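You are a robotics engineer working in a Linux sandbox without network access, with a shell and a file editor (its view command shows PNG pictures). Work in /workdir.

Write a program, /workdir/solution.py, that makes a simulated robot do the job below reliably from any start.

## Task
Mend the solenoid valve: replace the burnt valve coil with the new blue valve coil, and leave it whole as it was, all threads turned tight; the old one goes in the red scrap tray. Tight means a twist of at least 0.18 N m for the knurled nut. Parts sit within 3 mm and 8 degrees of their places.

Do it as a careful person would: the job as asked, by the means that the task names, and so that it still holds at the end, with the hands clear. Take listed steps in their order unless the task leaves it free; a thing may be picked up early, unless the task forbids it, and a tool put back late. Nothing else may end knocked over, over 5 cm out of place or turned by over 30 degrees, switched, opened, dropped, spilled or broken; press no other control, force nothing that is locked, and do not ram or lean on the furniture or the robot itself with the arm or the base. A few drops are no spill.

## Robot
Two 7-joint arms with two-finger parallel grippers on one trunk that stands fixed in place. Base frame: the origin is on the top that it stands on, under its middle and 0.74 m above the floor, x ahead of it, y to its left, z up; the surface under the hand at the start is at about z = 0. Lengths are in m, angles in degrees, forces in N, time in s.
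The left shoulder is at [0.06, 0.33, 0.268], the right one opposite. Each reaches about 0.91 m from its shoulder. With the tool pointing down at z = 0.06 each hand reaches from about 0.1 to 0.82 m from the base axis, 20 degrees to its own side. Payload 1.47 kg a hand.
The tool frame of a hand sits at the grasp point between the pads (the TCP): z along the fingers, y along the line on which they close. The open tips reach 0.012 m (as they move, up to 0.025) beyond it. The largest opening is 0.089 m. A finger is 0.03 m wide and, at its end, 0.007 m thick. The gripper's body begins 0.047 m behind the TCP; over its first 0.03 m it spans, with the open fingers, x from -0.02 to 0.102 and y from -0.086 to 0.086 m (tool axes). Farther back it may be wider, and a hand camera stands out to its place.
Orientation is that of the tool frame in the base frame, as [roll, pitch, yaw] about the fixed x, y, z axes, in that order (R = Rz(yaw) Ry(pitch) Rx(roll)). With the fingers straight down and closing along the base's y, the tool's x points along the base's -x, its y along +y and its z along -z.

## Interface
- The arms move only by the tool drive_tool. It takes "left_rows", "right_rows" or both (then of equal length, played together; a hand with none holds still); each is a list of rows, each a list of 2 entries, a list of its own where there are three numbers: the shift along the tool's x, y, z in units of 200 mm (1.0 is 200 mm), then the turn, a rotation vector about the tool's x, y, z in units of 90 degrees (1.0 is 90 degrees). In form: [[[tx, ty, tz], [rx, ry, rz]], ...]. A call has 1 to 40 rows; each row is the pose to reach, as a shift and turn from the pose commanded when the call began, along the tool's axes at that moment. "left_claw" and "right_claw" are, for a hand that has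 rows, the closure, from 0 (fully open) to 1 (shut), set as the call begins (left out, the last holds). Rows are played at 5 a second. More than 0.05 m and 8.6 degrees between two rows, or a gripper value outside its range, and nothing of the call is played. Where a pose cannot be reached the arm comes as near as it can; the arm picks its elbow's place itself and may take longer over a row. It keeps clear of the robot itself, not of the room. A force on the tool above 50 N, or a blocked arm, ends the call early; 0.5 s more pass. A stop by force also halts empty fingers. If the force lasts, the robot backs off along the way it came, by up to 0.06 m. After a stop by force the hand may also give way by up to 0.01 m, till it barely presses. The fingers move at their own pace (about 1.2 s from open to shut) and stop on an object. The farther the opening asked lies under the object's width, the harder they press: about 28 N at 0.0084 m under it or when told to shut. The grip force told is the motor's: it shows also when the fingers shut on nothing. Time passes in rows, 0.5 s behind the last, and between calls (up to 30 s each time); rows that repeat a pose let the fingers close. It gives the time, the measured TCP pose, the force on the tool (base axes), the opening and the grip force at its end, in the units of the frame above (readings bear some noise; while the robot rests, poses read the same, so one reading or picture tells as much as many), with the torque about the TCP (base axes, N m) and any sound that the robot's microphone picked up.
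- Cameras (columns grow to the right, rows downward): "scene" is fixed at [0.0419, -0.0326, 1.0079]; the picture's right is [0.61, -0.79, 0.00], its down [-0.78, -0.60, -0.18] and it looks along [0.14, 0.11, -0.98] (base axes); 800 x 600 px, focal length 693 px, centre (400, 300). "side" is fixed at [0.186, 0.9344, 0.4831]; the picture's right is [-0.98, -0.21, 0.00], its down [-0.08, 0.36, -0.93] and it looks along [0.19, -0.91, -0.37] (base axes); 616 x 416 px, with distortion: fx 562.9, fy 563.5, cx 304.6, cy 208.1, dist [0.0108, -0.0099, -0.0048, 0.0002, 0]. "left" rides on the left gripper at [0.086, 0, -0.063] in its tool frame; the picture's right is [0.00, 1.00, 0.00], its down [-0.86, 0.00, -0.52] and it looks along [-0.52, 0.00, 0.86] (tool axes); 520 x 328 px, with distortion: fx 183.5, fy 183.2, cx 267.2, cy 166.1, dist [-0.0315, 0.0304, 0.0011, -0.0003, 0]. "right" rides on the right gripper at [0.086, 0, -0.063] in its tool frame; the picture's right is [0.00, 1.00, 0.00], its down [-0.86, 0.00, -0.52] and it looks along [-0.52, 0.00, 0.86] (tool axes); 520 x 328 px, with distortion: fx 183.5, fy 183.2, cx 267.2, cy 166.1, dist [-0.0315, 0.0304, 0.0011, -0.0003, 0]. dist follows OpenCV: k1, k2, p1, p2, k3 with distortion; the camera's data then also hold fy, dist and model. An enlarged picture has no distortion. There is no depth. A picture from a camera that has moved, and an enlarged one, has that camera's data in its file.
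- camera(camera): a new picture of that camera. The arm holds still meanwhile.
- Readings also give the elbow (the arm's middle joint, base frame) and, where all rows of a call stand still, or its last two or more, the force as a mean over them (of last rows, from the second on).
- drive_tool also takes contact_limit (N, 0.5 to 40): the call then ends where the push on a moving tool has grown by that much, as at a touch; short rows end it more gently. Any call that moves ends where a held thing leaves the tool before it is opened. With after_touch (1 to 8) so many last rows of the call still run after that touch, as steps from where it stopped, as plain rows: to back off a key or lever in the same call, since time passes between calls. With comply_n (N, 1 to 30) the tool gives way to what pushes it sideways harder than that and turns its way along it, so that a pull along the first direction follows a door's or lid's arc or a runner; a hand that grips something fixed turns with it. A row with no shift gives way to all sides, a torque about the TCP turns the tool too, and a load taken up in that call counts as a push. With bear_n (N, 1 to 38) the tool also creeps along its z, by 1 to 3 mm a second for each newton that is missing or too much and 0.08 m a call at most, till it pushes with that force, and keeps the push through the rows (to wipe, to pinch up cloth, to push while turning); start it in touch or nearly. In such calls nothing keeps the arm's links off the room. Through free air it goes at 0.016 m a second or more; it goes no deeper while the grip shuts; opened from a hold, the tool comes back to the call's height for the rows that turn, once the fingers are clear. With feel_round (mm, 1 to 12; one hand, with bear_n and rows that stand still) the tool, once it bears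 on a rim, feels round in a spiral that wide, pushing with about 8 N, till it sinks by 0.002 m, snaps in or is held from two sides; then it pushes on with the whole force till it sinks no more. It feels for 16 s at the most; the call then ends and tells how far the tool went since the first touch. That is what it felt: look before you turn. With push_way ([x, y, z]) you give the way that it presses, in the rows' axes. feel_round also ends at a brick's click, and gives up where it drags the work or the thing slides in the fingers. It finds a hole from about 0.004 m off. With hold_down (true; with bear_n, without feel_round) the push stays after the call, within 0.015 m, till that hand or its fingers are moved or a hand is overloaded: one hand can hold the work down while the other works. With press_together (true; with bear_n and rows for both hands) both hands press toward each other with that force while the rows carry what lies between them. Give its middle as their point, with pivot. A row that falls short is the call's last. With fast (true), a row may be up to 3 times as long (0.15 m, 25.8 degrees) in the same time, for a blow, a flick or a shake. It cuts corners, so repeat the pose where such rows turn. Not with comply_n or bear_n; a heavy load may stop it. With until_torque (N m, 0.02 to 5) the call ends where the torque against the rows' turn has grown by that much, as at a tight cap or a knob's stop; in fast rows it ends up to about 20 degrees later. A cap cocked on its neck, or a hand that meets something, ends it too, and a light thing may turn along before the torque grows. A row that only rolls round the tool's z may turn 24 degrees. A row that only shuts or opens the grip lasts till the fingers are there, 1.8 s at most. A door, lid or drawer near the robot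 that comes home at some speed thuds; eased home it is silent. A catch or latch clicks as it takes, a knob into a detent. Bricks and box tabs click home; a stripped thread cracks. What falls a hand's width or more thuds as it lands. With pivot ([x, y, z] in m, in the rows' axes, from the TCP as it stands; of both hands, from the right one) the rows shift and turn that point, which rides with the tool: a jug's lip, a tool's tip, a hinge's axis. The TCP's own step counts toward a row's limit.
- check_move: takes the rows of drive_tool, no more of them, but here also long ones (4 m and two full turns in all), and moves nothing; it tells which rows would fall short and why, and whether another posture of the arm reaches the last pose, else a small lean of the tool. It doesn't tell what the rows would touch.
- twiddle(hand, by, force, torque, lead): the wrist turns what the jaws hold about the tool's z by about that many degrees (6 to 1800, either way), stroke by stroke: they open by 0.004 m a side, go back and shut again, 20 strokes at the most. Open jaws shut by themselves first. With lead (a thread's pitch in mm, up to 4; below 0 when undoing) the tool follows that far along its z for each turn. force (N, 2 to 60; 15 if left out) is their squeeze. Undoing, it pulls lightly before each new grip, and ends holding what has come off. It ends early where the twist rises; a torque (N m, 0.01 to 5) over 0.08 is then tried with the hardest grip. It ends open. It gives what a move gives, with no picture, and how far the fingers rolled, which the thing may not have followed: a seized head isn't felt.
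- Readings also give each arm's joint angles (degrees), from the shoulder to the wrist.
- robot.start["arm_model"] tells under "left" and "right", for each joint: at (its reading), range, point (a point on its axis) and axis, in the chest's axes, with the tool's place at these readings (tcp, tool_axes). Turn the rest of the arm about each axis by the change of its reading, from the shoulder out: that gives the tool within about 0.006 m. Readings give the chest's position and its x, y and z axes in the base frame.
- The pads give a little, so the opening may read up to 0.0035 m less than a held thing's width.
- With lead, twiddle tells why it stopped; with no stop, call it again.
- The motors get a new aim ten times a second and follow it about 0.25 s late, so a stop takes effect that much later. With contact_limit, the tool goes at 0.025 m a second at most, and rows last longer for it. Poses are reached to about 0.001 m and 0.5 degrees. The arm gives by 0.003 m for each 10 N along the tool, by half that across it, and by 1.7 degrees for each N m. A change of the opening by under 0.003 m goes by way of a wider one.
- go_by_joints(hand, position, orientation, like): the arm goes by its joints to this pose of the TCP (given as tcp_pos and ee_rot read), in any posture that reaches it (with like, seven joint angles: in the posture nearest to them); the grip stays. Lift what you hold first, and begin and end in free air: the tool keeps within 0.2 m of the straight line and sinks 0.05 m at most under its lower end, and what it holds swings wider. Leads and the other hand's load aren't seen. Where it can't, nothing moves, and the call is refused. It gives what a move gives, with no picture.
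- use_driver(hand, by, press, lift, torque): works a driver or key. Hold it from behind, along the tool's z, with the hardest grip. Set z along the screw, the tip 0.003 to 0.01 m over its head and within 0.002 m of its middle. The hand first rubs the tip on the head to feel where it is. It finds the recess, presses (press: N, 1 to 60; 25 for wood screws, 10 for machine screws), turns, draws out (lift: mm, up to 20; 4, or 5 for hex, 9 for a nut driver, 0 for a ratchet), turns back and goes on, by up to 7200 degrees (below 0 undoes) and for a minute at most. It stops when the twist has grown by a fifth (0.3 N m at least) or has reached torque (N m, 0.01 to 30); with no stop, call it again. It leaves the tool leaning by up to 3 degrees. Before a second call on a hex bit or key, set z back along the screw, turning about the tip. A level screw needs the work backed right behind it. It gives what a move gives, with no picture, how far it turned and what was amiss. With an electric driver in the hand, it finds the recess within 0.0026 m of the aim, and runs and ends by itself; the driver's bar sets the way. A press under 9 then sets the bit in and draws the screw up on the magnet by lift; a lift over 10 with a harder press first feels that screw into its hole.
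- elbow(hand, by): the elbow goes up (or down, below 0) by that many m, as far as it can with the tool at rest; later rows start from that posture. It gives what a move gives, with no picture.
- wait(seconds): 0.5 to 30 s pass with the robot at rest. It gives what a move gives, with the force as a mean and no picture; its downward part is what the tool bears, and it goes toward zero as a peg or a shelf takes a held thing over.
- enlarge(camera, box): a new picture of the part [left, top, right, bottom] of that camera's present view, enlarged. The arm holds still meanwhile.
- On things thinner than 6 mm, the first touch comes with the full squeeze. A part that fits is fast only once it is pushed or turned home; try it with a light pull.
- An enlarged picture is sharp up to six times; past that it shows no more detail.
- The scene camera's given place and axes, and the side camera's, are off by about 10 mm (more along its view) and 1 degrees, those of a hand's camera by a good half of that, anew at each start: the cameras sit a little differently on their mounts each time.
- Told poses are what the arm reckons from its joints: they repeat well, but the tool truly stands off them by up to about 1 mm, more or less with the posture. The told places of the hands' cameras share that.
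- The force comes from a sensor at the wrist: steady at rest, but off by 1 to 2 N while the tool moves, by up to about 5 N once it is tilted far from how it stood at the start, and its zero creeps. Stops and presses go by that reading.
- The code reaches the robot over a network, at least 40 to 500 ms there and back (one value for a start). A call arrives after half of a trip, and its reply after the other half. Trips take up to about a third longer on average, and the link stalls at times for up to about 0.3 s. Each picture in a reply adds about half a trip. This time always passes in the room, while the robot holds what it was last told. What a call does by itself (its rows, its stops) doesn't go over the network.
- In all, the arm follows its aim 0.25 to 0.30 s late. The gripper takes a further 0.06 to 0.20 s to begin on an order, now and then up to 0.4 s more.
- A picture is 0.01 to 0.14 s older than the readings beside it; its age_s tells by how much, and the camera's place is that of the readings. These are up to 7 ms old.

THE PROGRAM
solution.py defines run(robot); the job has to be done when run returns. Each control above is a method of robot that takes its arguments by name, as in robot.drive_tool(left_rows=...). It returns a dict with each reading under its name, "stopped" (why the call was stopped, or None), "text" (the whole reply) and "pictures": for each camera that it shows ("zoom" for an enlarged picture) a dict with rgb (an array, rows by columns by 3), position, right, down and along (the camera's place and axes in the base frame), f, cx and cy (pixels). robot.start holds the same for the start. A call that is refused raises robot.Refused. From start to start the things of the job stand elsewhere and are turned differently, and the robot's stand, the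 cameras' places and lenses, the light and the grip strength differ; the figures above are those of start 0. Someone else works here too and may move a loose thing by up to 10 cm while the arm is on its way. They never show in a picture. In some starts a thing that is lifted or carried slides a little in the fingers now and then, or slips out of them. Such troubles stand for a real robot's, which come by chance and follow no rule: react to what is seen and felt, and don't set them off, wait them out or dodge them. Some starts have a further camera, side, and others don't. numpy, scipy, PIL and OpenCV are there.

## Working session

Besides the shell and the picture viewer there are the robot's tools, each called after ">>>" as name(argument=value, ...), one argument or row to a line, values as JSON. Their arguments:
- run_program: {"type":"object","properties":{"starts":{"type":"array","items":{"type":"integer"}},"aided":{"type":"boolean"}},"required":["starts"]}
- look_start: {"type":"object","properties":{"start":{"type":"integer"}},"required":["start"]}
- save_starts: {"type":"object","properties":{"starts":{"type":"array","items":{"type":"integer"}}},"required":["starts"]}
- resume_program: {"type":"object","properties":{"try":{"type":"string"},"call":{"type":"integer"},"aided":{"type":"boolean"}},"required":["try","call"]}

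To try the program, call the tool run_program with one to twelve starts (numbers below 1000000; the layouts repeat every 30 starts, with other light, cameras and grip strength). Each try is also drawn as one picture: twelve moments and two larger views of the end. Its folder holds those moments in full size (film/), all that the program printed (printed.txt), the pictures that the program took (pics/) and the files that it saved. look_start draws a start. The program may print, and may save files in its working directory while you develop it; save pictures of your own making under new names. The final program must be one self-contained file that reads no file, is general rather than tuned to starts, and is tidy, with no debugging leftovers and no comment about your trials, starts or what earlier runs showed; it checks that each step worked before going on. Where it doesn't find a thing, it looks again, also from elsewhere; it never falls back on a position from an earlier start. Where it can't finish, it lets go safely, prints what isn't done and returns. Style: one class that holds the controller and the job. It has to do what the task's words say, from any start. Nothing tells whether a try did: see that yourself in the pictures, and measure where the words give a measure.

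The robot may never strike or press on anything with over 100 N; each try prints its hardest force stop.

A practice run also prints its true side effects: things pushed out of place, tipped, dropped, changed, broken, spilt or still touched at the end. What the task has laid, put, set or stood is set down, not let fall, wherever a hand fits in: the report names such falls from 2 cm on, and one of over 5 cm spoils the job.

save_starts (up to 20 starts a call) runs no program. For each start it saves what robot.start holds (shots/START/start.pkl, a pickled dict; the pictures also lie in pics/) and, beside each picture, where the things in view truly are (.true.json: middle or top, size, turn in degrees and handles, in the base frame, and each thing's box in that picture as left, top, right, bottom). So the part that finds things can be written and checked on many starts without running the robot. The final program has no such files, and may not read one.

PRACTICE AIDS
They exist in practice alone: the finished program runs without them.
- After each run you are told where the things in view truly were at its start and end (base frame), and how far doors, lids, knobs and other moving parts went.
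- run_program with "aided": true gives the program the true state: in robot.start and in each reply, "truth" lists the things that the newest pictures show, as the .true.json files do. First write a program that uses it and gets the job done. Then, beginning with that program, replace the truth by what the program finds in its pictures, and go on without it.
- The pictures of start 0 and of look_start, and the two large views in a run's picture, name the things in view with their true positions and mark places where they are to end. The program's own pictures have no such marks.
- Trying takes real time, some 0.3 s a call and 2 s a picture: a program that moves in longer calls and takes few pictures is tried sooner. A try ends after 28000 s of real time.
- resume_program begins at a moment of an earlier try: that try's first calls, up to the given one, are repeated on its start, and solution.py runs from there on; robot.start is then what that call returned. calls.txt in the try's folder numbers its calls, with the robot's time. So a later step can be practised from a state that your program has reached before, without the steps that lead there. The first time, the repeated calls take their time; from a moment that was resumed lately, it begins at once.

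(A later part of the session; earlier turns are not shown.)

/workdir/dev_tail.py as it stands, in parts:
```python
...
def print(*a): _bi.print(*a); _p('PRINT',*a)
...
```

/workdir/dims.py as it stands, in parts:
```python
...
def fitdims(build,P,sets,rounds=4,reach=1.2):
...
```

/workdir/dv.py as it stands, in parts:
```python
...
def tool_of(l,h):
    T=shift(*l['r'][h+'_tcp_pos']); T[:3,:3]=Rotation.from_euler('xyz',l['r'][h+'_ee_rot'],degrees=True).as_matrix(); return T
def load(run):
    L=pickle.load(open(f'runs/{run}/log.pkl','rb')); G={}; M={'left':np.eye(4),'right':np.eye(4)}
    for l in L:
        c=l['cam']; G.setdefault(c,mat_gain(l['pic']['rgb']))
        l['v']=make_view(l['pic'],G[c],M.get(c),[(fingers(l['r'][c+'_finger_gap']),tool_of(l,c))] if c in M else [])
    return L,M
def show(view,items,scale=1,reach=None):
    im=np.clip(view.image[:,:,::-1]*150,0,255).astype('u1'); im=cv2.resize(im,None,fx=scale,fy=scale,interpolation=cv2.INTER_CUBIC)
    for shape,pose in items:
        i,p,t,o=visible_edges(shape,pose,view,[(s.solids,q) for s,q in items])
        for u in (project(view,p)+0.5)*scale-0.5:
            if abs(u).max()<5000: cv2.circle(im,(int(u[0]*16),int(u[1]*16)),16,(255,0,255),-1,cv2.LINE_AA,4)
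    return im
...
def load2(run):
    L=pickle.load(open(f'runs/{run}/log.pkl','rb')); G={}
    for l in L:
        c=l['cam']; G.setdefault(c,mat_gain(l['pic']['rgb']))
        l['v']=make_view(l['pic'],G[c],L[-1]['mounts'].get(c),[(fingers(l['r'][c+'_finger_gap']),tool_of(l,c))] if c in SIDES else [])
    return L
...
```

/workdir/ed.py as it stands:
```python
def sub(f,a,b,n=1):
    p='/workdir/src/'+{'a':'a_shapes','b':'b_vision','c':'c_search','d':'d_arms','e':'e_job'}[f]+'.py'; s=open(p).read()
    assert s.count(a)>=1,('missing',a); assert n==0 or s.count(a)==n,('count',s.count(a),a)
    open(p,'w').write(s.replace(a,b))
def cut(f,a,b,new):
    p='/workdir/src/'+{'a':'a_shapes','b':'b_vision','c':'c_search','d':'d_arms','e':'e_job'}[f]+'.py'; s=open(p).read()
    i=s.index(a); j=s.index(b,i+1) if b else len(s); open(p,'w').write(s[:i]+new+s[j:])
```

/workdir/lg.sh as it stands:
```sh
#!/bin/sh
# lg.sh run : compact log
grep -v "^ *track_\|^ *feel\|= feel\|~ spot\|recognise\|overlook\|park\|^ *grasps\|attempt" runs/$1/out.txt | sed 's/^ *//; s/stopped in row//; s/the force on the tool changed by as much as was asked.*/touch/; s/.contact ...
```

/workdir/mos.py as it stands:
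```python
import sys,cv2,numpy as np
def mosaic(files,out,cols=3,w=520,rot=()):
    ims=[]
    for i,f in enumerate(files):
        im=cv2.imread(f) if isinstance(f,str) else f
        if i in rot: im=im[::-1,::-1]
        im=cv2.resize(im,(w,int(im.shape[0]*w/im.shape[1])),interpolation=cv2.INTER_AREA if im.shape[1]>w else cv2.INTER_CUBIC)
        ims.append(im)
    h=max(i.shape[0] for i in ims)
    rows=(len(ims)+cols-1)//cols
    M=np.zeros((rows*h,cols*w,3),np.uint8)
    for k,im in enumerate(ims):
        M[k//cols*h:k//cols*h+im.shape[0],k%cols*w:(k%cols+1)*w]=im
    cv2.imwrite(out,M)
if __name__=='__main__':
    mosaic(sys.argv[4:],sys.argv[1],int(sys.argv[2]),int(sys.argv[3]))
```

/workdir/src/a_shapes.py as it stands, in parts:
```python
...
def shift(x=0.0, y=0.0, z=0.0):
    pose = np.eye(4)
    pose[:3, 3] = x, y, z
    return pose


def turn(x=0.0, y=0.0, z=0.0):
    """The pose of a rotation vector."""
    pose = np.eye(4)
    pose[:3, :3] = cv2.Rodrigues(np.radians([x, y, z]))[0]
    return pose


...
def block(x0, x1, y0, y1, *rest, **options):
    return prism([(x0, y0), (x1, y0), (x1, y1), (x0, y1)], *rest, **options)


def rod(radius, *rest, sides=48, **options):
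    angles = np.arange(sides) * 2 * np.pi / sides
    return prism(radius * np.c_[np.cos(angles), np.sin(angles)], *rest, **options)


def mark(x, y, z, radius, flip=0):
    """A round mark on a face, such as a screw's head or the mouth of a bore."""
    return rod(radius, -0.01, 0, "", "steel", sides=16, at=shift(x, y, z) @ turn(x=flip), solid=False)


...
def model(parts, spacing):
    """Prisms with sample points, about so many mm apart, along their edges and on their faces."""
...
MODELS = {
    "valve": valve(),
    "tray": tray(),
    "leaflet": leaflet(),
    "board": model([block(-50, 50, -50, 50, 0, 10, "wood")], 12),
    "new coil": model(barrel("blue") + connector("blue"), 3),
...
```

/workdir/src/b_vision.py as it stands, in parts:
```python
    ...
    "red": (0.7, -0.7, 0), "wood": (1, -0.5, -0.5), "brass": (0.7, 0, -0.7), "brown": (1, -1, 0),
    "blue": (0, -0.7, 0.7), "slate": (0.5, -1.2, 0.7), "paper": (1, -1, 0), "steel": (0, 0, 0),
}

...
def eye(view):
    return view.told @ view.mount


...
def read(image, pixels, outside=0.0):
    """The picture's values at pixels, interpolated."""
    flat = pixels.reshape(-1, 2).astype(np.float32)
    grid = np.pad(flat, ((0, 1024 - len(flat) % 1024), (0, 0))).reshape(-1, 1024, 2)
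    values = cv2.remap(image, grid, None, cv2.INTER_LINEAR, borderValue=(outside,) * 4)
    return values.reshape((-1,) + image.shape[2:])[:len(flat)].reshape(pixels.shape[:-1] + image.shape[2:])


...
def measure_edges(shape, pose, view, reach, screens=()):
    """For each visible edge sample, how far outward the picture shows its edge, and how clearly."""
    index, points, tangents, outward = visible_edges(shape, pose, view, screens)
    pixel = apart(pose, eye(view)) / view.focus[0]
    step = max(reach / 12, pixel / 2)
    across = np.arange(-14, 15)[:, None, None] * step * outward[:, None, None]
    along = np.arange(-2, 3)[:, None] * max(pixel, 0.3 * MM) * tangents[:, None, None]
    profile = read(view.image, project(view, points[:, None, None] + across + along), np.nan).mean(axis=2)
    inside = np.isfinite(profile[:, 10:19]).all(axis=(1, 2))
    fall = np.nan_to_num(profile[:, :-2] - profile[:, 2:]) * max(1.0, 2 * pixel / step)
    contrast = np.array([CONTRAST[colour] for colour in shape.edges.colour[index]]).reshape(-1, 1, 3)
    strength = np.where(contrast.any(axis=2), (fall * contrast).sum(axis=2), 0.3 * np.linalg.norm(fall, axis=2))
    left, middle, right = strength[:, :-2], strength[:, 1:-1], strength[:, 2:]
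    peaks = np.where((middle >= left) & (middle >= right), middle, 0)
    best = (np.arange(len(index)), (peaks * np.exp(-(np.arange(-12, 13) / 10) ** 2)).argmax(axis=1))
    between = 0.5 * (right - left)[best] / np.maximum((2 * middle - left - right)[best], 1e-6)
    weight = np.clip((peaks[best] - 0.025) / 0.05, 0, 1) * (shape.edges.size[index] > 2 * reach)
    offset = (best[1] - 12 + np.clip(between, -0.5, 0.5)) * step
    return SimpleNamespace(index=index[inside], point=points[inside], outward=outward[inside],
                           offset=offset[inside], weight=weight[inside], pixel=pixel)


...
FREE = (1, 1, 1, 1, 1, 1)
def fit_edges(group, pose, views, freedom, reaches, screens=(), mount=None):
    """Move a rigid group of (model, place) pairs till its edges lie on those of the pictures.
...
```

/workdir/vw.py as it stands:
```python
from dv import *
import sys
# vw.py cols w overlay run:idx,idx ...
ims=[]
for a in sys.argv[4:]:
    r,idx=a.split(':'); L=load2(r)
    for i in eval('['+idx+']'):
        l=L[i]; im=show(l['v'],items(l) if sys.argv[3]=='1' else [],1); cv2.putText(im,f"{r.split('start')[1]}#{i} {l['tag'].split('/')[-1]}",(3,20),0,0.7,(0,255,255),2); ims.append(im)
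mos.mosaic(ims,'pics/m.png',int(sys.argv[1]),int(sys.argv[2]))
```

View /workdir/pics/m.png

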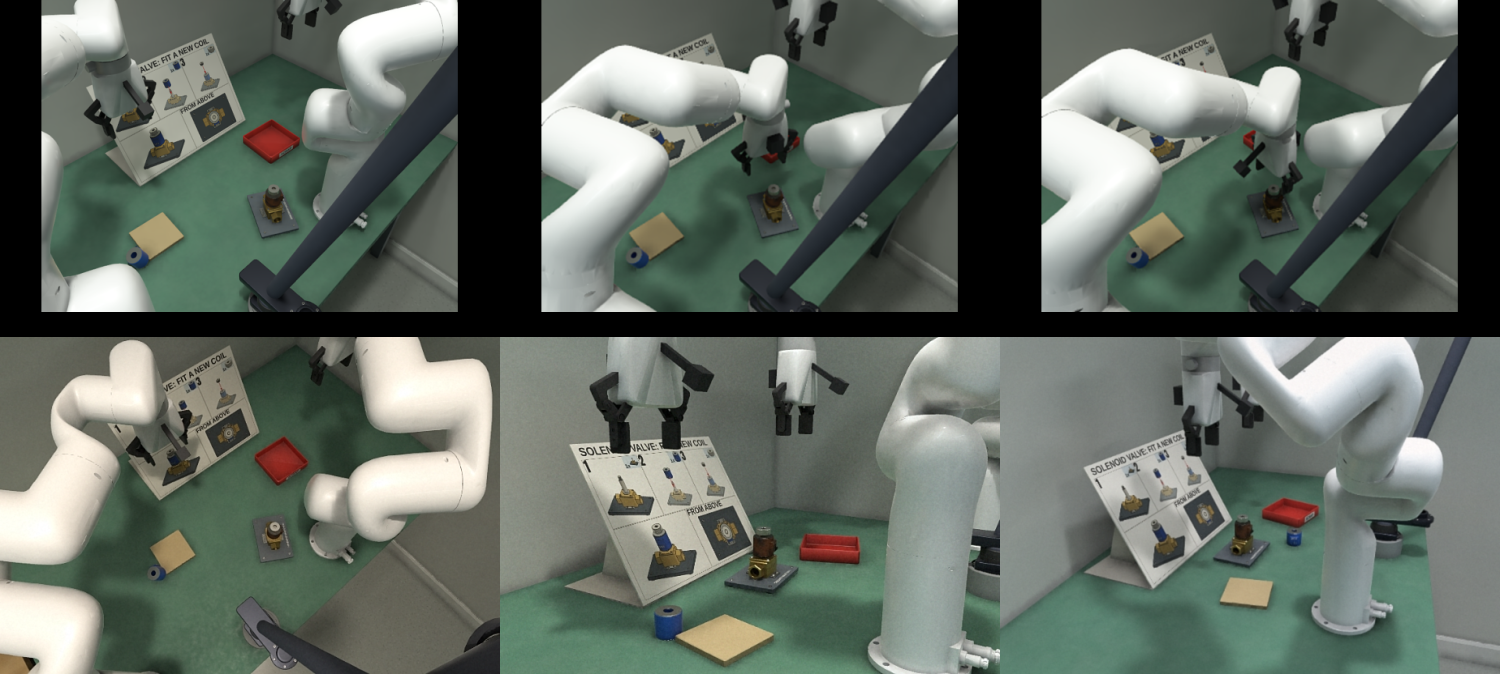

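```bash
cd /workdir && for s in 33 58 39; do echo == $s; ./lg.sh 011_start$s | awk '/^slide_on 0.069/{f=1} f' | head -24 | grep -v "go_by\|^hold\|^slide" | sed 's/ Tz [-0-9.]*//' | cut -c1-130; done; grep -h "= calibrate" runs/011_*/out.txt | sed 's/^ *//'
```

```text
== 33
~ refine_part new coil (<390.8 176.4 128.4 y-86.9 l0.7>,0.8357) TRUE [384, 175, 133] y-86 t2 #38
= track_held None in_hand <-2.1 0.6 20.3 y-84.7 l1.1v> pitch 0.6
~ fe valve (<389.0 174.8 0.1 y-81.8 l0.1>,0.4863) TRUE [389, 174, 49] y-82 t0 #39 #40
~ fe valve (<389.0 174.9 -0.3 y-81.8 l0.1>,0.9518) TRUE [389, 174, 49] y-82 t0
> l  t313 <387.5 173.4 139.9 y-166.6 l1.1v> F [0.0, 0.2, -1.4] g40.0
~ refine_part new coil (<389.8 174.8 118.9 y-82.3 l0.7>,0.831) TRUE [382, 172, 124] y-81 t2 #41
= track_held None in_hand <-2.8 0.5 20.9 y-84.3 l1.2v> pitch 0.0
~ fe valve (<389.1 174.8 -0.3 y-81.9 l0.1>,0.5) TRUE [389, 174, 49] y-82 t0 #42 #43
~ fe valve (<389.0 174.9 -0.4 y-81.8 l0.1>,0.937) TRUE [389, 174, 49] y-82 t0
> l  t315 <386.5 172.9 140.8 y-166.1 l0.8v> F [0.2, 0.3, -1.5] g40.0
~ refine_part new coil (<388.6 174.5 119.8 y-81.7 l0.5>,0.8417) TRUE [381, 172, 125] y-80 t2 #44
= track_held None in_hand <-2.4 0.8 21.0 y-84.4 l1.3v> pitch 0.2
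~ fe valve (<389.3 174.9 -0.4 y-81.8 l0.1>,0.5084) TRUE [389, 174, 49] y-82 t0 #45 #46
~ fe valve (<389.2 174.9 -0.1 y-81.8 l0.1>,0.9395) TRUE [389, 174, 49] y-82 t0
= hold_over_stem 0 
> l  t316 <387.1 173.4 140.3 y-166.1 l1.5v> F [0.1, 0.4, -1.3] g40.0
> l {3.0} t320 <387.4 173.0 120.5 y-166.1 l1.5v> F [0.6, 0.1, 0.0] g40.0 STOP  16: touch
> l {3.0} t321 <387.9 173.3 120.0 y-166.1 l1.4v> F [1.1, 0.1, 0.0] g40.0 STOP  3: touch
> l  t322 <387.3 173.1 122.0 y-166.0 l1.4v> F [3.4, 1.1, -2.4] g40.0
== 58
~ refine_part new coil (<232.9 60.0 132.5 y-82.9 l1.2>,0.9298) TRUE [232, 61, 136] y-85 t1 #39
= track_held None in_hand <-3.3 0.7 16.9 y88.8 l5.2v> pitch -5.2
~ fe valve (<236.4 60.5 -0.0 y-84.0 l0.1>,0.5058) TRUE [236, 61, 49] y-84 t0 #40 #41
~ fe valve (<236.3 60.6 -0.4 y-83.9 l0.1>,0.9677) TRUE [236, 61, 49] y-84 t0
> l  t310 <241.2 62.4 136.1 y5.0 l5.0v> F [0.3, -0.2, -1.1] g40.2
~ refine_part new coil (<235.3 61.1 118.4 y-86.8 l1.1>,0.9123) TRUE [236, 62, 123] y-86 t2 #42
= track_held None in_hand <-4.4 0.8 18.2 y91.8 l6.1v> pitch -6.1
~ fe valve (<236.1 60.5 -0.4 y-83.8 l0.1>,0.4781) TRUE [236, 61, 49] y-84 t0 #43 #44
~ fe valve (<236.0 60.5 -0.5 y-83.9 l0.1>,0.9584) TRUE [236, 61, 49] y-84 t0
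> l  t312 <241.4 62.3 137.3 y7.7 l6.2v> F [-0.1, -0.1, -1.5] g40.2
~ refine_part new coil (<236.5 60.7 121.4 y-77.0 l1.2>,0.9643) TRUE [236, 62, 124] y-83 t3 #45
= track_held None in_hand <-3.3 0.8 16.3 y84.8 l5.0v> pitch -5.0
~ fe valve (<235.9 60.3 -0.5 y-83.9 l0.1>,0.48) TRUE [236, 61, 49] y-84 t0 #46 #47
~ fe valve (<235.9 60.4 -0.3 y-84.0 l0.1>,0.9655) TRUE [236, 61, 49] y-84 t0
> l  t313 <241.0 61.5 135.1 y0.7 l5.2v> F [-0.1, 0.1, -1.5] g40.2
~ refine_part new coil (<235.6 60.3 118.8 y-76.4 l0.1>,0.9286) TRUE [235, 61, 122] y-90 t2 #48
= track_held None in_hand <-3.9 1.1 16.7 y77.1 l5.3v> pitch -5.3
~ fe valve (<235.8 60.2 -0.3 y-83.9 l0.1>,0.484) TRUE [236, 61, 49] y-84 t0 #49 #50
~ fe valve (<236.0 60.3 -0.2 y-84.0 l0.1>,0.9364) TRUE [236, 61, 49] y-84 t0
== 39
~ refine_part new coil (<246.5 196.1 131.8 y-107.1 l1.6>,0.9474) TRUE [241, 197, 135] y-107 t0 #49
= track_held None in_hand <-1.5 1.0 16.5 y-90.1 l1.4v> pitch -1.4
~ fe valve (<244.5 196.3 -0.3 y-107.1 l0.1>,0.4961) TRUE [244, 196, 49] y-107 t0 #50 #51
~ fe valve (<244.5 196.4 -0.3 y-107.1 l0.1>,0.9541) TRUE [244, 196, 49] y-107 t0
> r  t475 <242.5 196.2 135.9 y162.7 l1.4v> F [-0.2, 0.5, -2.1] g40.0
~ refine_part new coil (<245.8 195.7 117.4 y-109.2 l0.7>,0.8993) TRUE [239, 197, 122] y-107 t1 #52
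= track_held None in_hand <-2.9 0.4 18.5 y-88.1 l2.1v> pitch -2.0
~ fe valve (<244.4 196.3 -0.3 y-107.2 l0.1>,0.4883) TRUE [244, 196, 49] y-107 t0 #53 #54
~ fe valve (<244.4 196.3 -0.5 y-107.1 l0.1>,0.9461) TRUE [244, 196, 49] y-107 t0
> r  t477 <240.6 196.6 138.7 y164.7 l2.4v> F [0.2, 0.5, -1.7] g40.0
~ refine_part new coil (<243.5 196.6 120.9 y-105.2 l0.8>,0.9366) TRUE [237, 198, 125] y-105 t2 #55
= track_held None in_hand <-2.0 0.7 17.9 y-90.1 l1.9v> pitch -1.8
~ fe valve (<244.2 196.6 -0.5 y-107.2 l0.1>,0.4902) TRUE [244, 196, 49] y-107 t0 #56 #57
~ fe valve (<244.3 196.6 -0.3 y-107.1 l0.1>,0.9624) TRUE [244, 196, 49] y-107 t0
> r  t478 <241.5 196.6 137.9 y162.9 l2.1v> F [-0.2, 0.6, -1.9] g40.0
~ refine_part new coil (<244.2 196.7 119.8 y-107.0 l0.3>,0.9441) TRUE [238, 198, 124] y-107 t2 #58
= track_held None in_hand <-2.0 0.6 18.2 y-90.1 l2.0v> pitch -1.9
~ fe valve (<244.3 196.5 -0.3 y-107.1 l0.1>,0.4863) TRUE [244, 196, 49] y-107 t0 #59 #60
~ fe valve (<244.3 196.5 -0.4 y-107.1 l0.1>,0.9507) TRUE [244, 196, 49] y-107 t0
= calibrate None mount [5.4  3.66 5.43] [ 0.4  -0.34 -0.08]
= calibrate None mount [ 7.67 -2.3  13.38] [ 0.24 -0.3  -0.03]
= calibrate None mount [-3.3   1.86  8.8 ] [-0.17 -0.11  0.21]
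= calibrate None mount [ 1.37  2.88 -1.38] [-0.36 -0.53  0.56]
= calibrate None mount [-4.6   3.14  5.06] [-0.41  0.04  0.45]
= calibrate None mount [-7.23  0.47 -2.48] [-0.32  0.21  0.07]
= calibrate None mount [-0.13 -3.59  3.71] [-0.62 -0.55 -0.74]
= calibrate None mount [ 1.96 -1.1  -2.72] [-0.24 -0.2  -0.05]
= calibrate None mount [ 6.08 -1.6   2.65] [-0.22  0.76  0.35]
```

```bash
cd /workdir && python3 vw.py 3 520 1 011_start33:44,46 011_start58:48,50 011_start39:58 010_start27:78
```

```text
(no output)
```

View /workdir/pics/m.png

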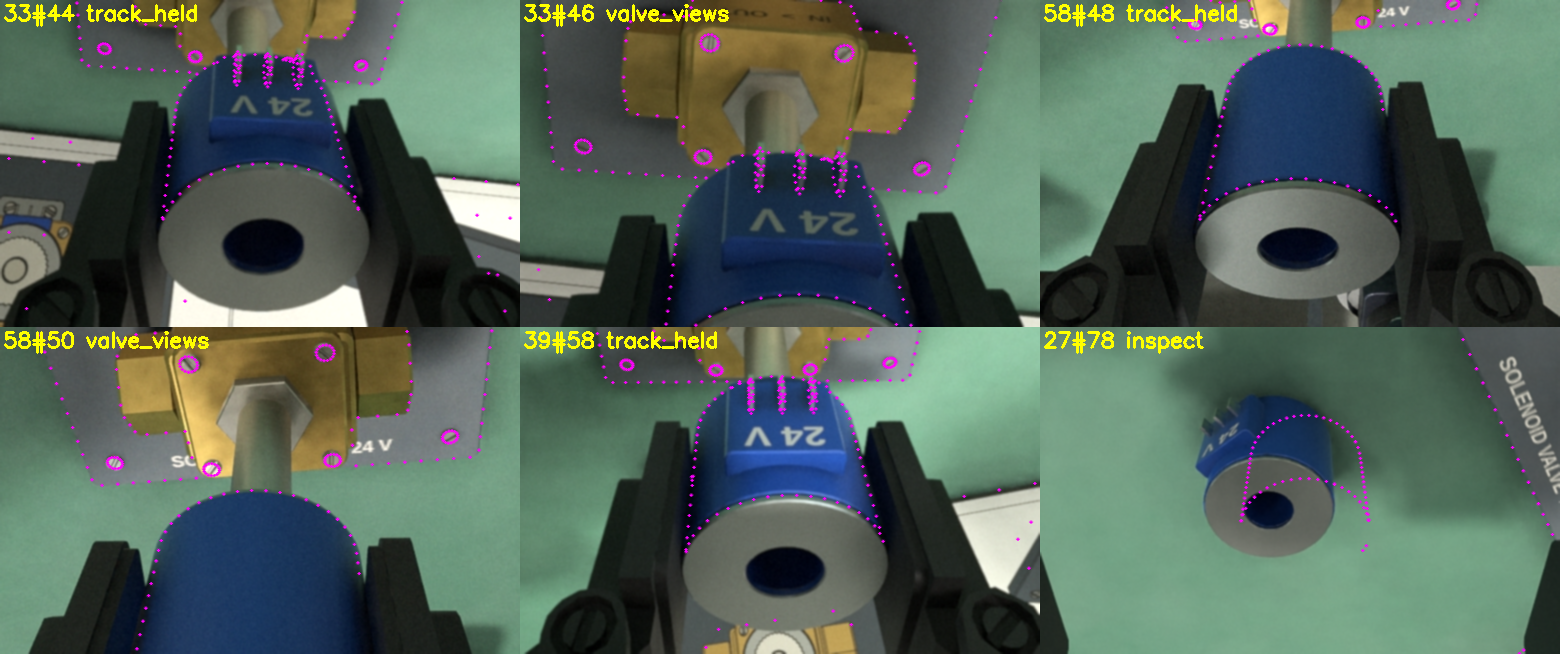

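```bash
cd /workdir && python3 - <<'E'
from ed import *
sub('b','"steel": (0, 0, 0),','"steel": (0, 0, 0),\n    "cap": (0, 0, 0),')
sub('b',' * (shape.edges.size[index] > 2 * reach)','')
sub('b','inside = np.isfinite(profile[:, 10:19]).all(axis=(1, 2))','inside = np.isfinite(profile[:, 10:19]).all(axis=(1, 2)) & (shape.edges.size[index] > 2 * reach)')
sub('a','def mark(x, y, z, radius, flip=0):','def mark(x, y, z, radius, flip=0, sides=16):')
sub('a','"steel", sides=16, at','"steel", sides=sides, at')
E
cat > d2.py <<'E'
from dims import *
import sys
runs=['010_start27']+[f'011_start{s}' for s in(30,31,33,48,58,39)]
def coil(wr,wh,cr,br,lw,ld,l0,l1,px,pd,p0,p1):
    pins=[block(x - 0.4, x + 0.4, -pd, -ld, p0, p1, "steel") for x in (-px, 0, px)]
    return [(model([rod(wr,-wh,wh,'blue',''),rod(cr,-19,19,'cap'),mark(0,0,19.05,br,sides=32),mark(0,0,-19.05,br,180,sides=32),block(-lw,lw,-ld,-15,l0,l1,'steel'),*pins],3),np.eye(4))]
def truepose(t): return shift(*t['centre'])@turn(z=t['yaw'])@shift(y=.0035)
def valv(pl,pt,bx,by,b0,b1,hr,hl,hz,sx,sy,sz,sr,tx,ty,tz,tr,xr,xz,ur,uz,mr,mz):
    corners = list(itertools.product((-1, 1), repeat=2))
    return [(model([block(-70, 70, -50, 50, pl, pt, "slate"),block(-bx,bx,-by,by,b0,b1, "brass"),block(-22, 22, -22, 22, 42, 47, ""),rod(hr,-hl,hl, "brass", sides=6, at=shift(z=hz) @ turn(y=90)),
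       rod(xr,46,xz,'','steel',sides=6),rod(ur,49,uz,'steel',sides=24),rod(mr,86,mz,'steel',sides=24),
                  *(mark(sx * x, sy * y, sz, sr) for x, y in corners),*(mark(tx * x, ty * y, tz, tr) for x, y in corners)], 6),np.eye(4))]
if __name__=='__main__':
  sets=[]
  for r in runs:
    L=load2(r)
    if sys.argv[1]=='c':
        I=[l for l in L if l['tag'].endswith('inspect') and 'new_coil' in l['tag']]
        for k in range(0,len(I)-2,3):
            t=I[k+2]['T']['blue valve coil']
            if t['tilt']<3:
                vs=[l['v'] for l in I[k:k+3]]; P,q=fit_edges([(MODELS['new coil'],np.eye(4))],truepose(t),vs,FREE,[4,2,1])
                if q>0.8: sets.append([vs,P])
    else:
        I=[l for l in L if l['tag'].endswith('valve_views') and not l['fitted'] and l['held']][:4]
        for k in range(0,len(I),2):
            for l in I[k:k+2]: l['v'].screens.append(([rod(24,-24,24,'')],tool_of(l,l['cam'])@l['in_hand']))
            sets.append([[l['v'] for l in I[k:k+2]],I[k]['things']['valve']])
  print(len(sets))
  if sys.argv[1]=='c': P=fitdims(coil,dict(wr=20,wh=18,cr=19.4,br=7.5,lw=10.5,ld=22.8,l0=-11.5,l1=11.5,px=6.5,pd=27,p0=-7.5,p1=-1.2),sets,5); G=coil(**P)
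  else:
    L,M=load('007_start4'); t=L[5]['T']['solenoid valve']
    P=dict(pl=8,pt=11.6,bx=23.5,by=19,b0=13,b1=43,hr=14.9,hl=40.5,hz=26.8,sx=59,sy=39,sz=13.2,sr=2.7,tx=17.4,ty=17.4,tz=48,tr=2.3,xr=12,xz=50,ur=7,uz=87,mr=4.8,mz=97)
    for i in(3,5):
        V,q=fit_edges(valv(**P),shift(*t['centre'][:2])@turn(z=t['yaw']),[L[i]['v']],(1,1,1,0,0,1),[20,14,10,6,3,2]); sets.insert(0,[[L[i]['v']],V])
    P=fitdims(valv,P,sets,4); G=valv(**P)
  mos.mosaic([show(v,[(G[0][0],S[1])],1) for S in sets[:4] for v in S[0]][:6],'pics/m%s.png'%sys.argv[1],3,520)
E
python3 d2.py c | sed -n '1p;$p'; python3 d2.py v | sed -n '1p;$p'; python3 mos.py pics/m.png 1 1560 pics/mc.png pics/mv.png
```

```text
0
q nan {'wr': 20.0, 'wh': 18.0, 'cr': 19.4, 'br': 7.5, 'lw': 10.5, 'ld': 22.8, 'l0': -11.5, 'l1': 11.5, 'px': 6.5, 'pd': 27.0, 'p0': -7.5, 'p1': -1.2}
14
14
numpy/_core/fromnumeric.py:3860: RuntimeWarning: Mean of empty slice.
  return _methods._mean(a, axis=axis, dtype=dtype,
numpy/_core/_methods.py:144: RuntimeWarning: invalid value encountered in scalar divide
  ret = ret.dtype.type(ret / rcount)
Traceback (most recent call last):
  File "/workdir/d2.py", line 37, in <module>
    mos.mosaic([show(v,[(G[0][0],S[1])],1) for S in sets[:4] for v in S[0]][:6],'pics/m%s.png'%sys.argv[1],3,520)
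    ~~~~~~~~~~^^^^^^^^^^^^^^^^^^^^^^^^^^^^^^^^^^^^^^^^^^^^^^^^^^^^^^^^^^^^^^^^^^^^^^^^^^^^^^^^^^^^^^^^^^^^^^^^^^^
  File "/workdir/mos.py", line 9, in mosaic
    h=max(i.shape[0] for i in ims)
ValueError: max() iterable argument is empty
Traceback (most recent call last):
  File "/workdir/d2.py", line 36, in <module>
    P=fitdims(valv,P,sets,4); G=valv(**P)
  File "/workdir/dims.py", line 11, in fitdims
    G2=build(**{**P,n:P[n]-1e-4}); D[-1]=[-(apply(b2,a2.edges.point)-apply(b,a.edges.point))/1e-4 for (a,b),(a2,b2) in zip(G,G2)]
                                            ~~~~~~~~~~~~~~~~~~~~~~~~^~~~~~~~~~~~~~~~~~~~~~~
ValueError: operands could not be broadcast together with shapes (1640,3) (1642,3) 
[ WARN:0@0.005] global loadsave.cpp:275 findDecoder imread_('pics/mc.png'): can't open/read file: check file path/integrity
Traceback (most recent call last):
  File "/workdir/mos.py", line 16, in <module>
    mosaic(sys.argv[4:],sys.argv[1],int(sys.argv[2]),int(sys.argv[3]))
    ~~~~~~^^^^^^^^^^^^^^^^^^^^^^^^^^^^^^^^^^^^^^^^^^^^^^^^^^^^^^^^^^^^
  File "/workdir/mos.py", line 7, in mosaic
    im=cv2.resize(im,(w,int(im.shape[0]*w/im.shape[1])),interpolation=cv2.INTER_AREA if im.shape[1]>w else cv2.INTER_CUBIC)
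                            ^^^^^^^^
AttributeError: 'NoneType' object has no attribute 'shape'
```

View /workdir/pics/m.png

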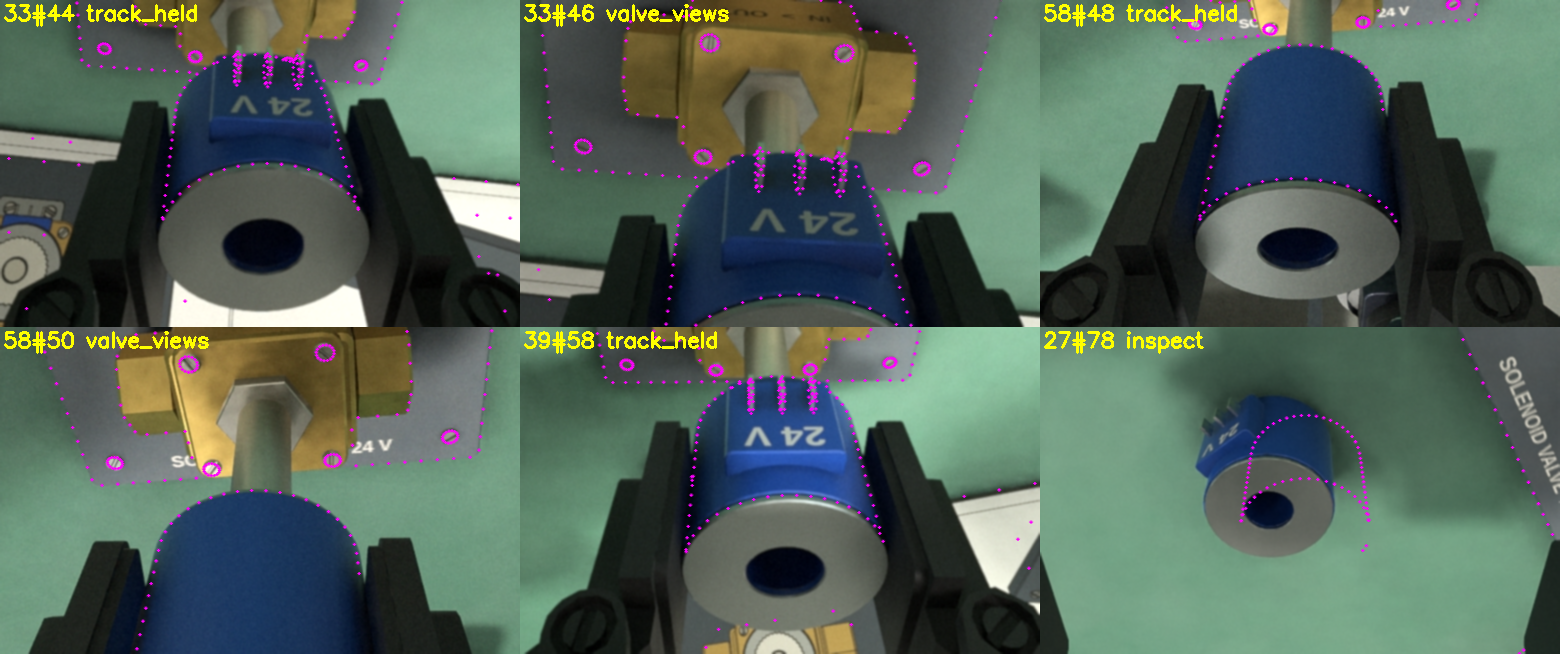

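```bash
cd /workdir && python3 - <<'E'
s=open('d2.py').read()
s=s.replace("and 'new_coil' in l['tag']]","and 'new coil' not in l['fitted'] and l['T'].get('burnt valve coil',{'centre':[0,0,1]})['centre'][2]<0.03]")
s=s.replace("def valv(","_model=model\ndef model(p,sp): return _model(p,sp*1.01237)\ndef valv(")
open('d2.py','w').write(s)
E
python3 d2.py c 2>&1| sed -n '1p;$p'; python3 d2.py v 2>&1 | sed -n '1p;$p'; python3 mos.py pics/m.png 1 1560 pics/mc.png pics/mv.png
```

```text
14
q 0.965 {'wr': 19.72, 'wh': 17.91, 'cr': 19.21, 'br': 7.5, 'lw': 10.62, 'ld': 22.92, 'l0': -11.19, 'l1': 10.13, 'px': 5.93, 'pd': 27.63, 'p0': -7.13, 'p1': -1.2}
14
q 0.968 {'pl': 7.23, 'pt': 11.22, 'bx': 24.3, 'by': 17.75, 'b0': 11.07, 'b1': 44.51, 'hr': 15.0, 'hl': 40.4, 'hz': 26.71, 'sx': 59.06, 'sy': 38.98, 'sz': 12.97, 'sr': 2.64, 'tx': 17.14, 'ty': 17.31, 'tz': 47.95, 'tr': 2.35, 'xr': 12.98, 'xz': 50.07, 'ur': 7.03, 'uz': 88.04, 'mr': 4.65, 'mz': 97.83}
```

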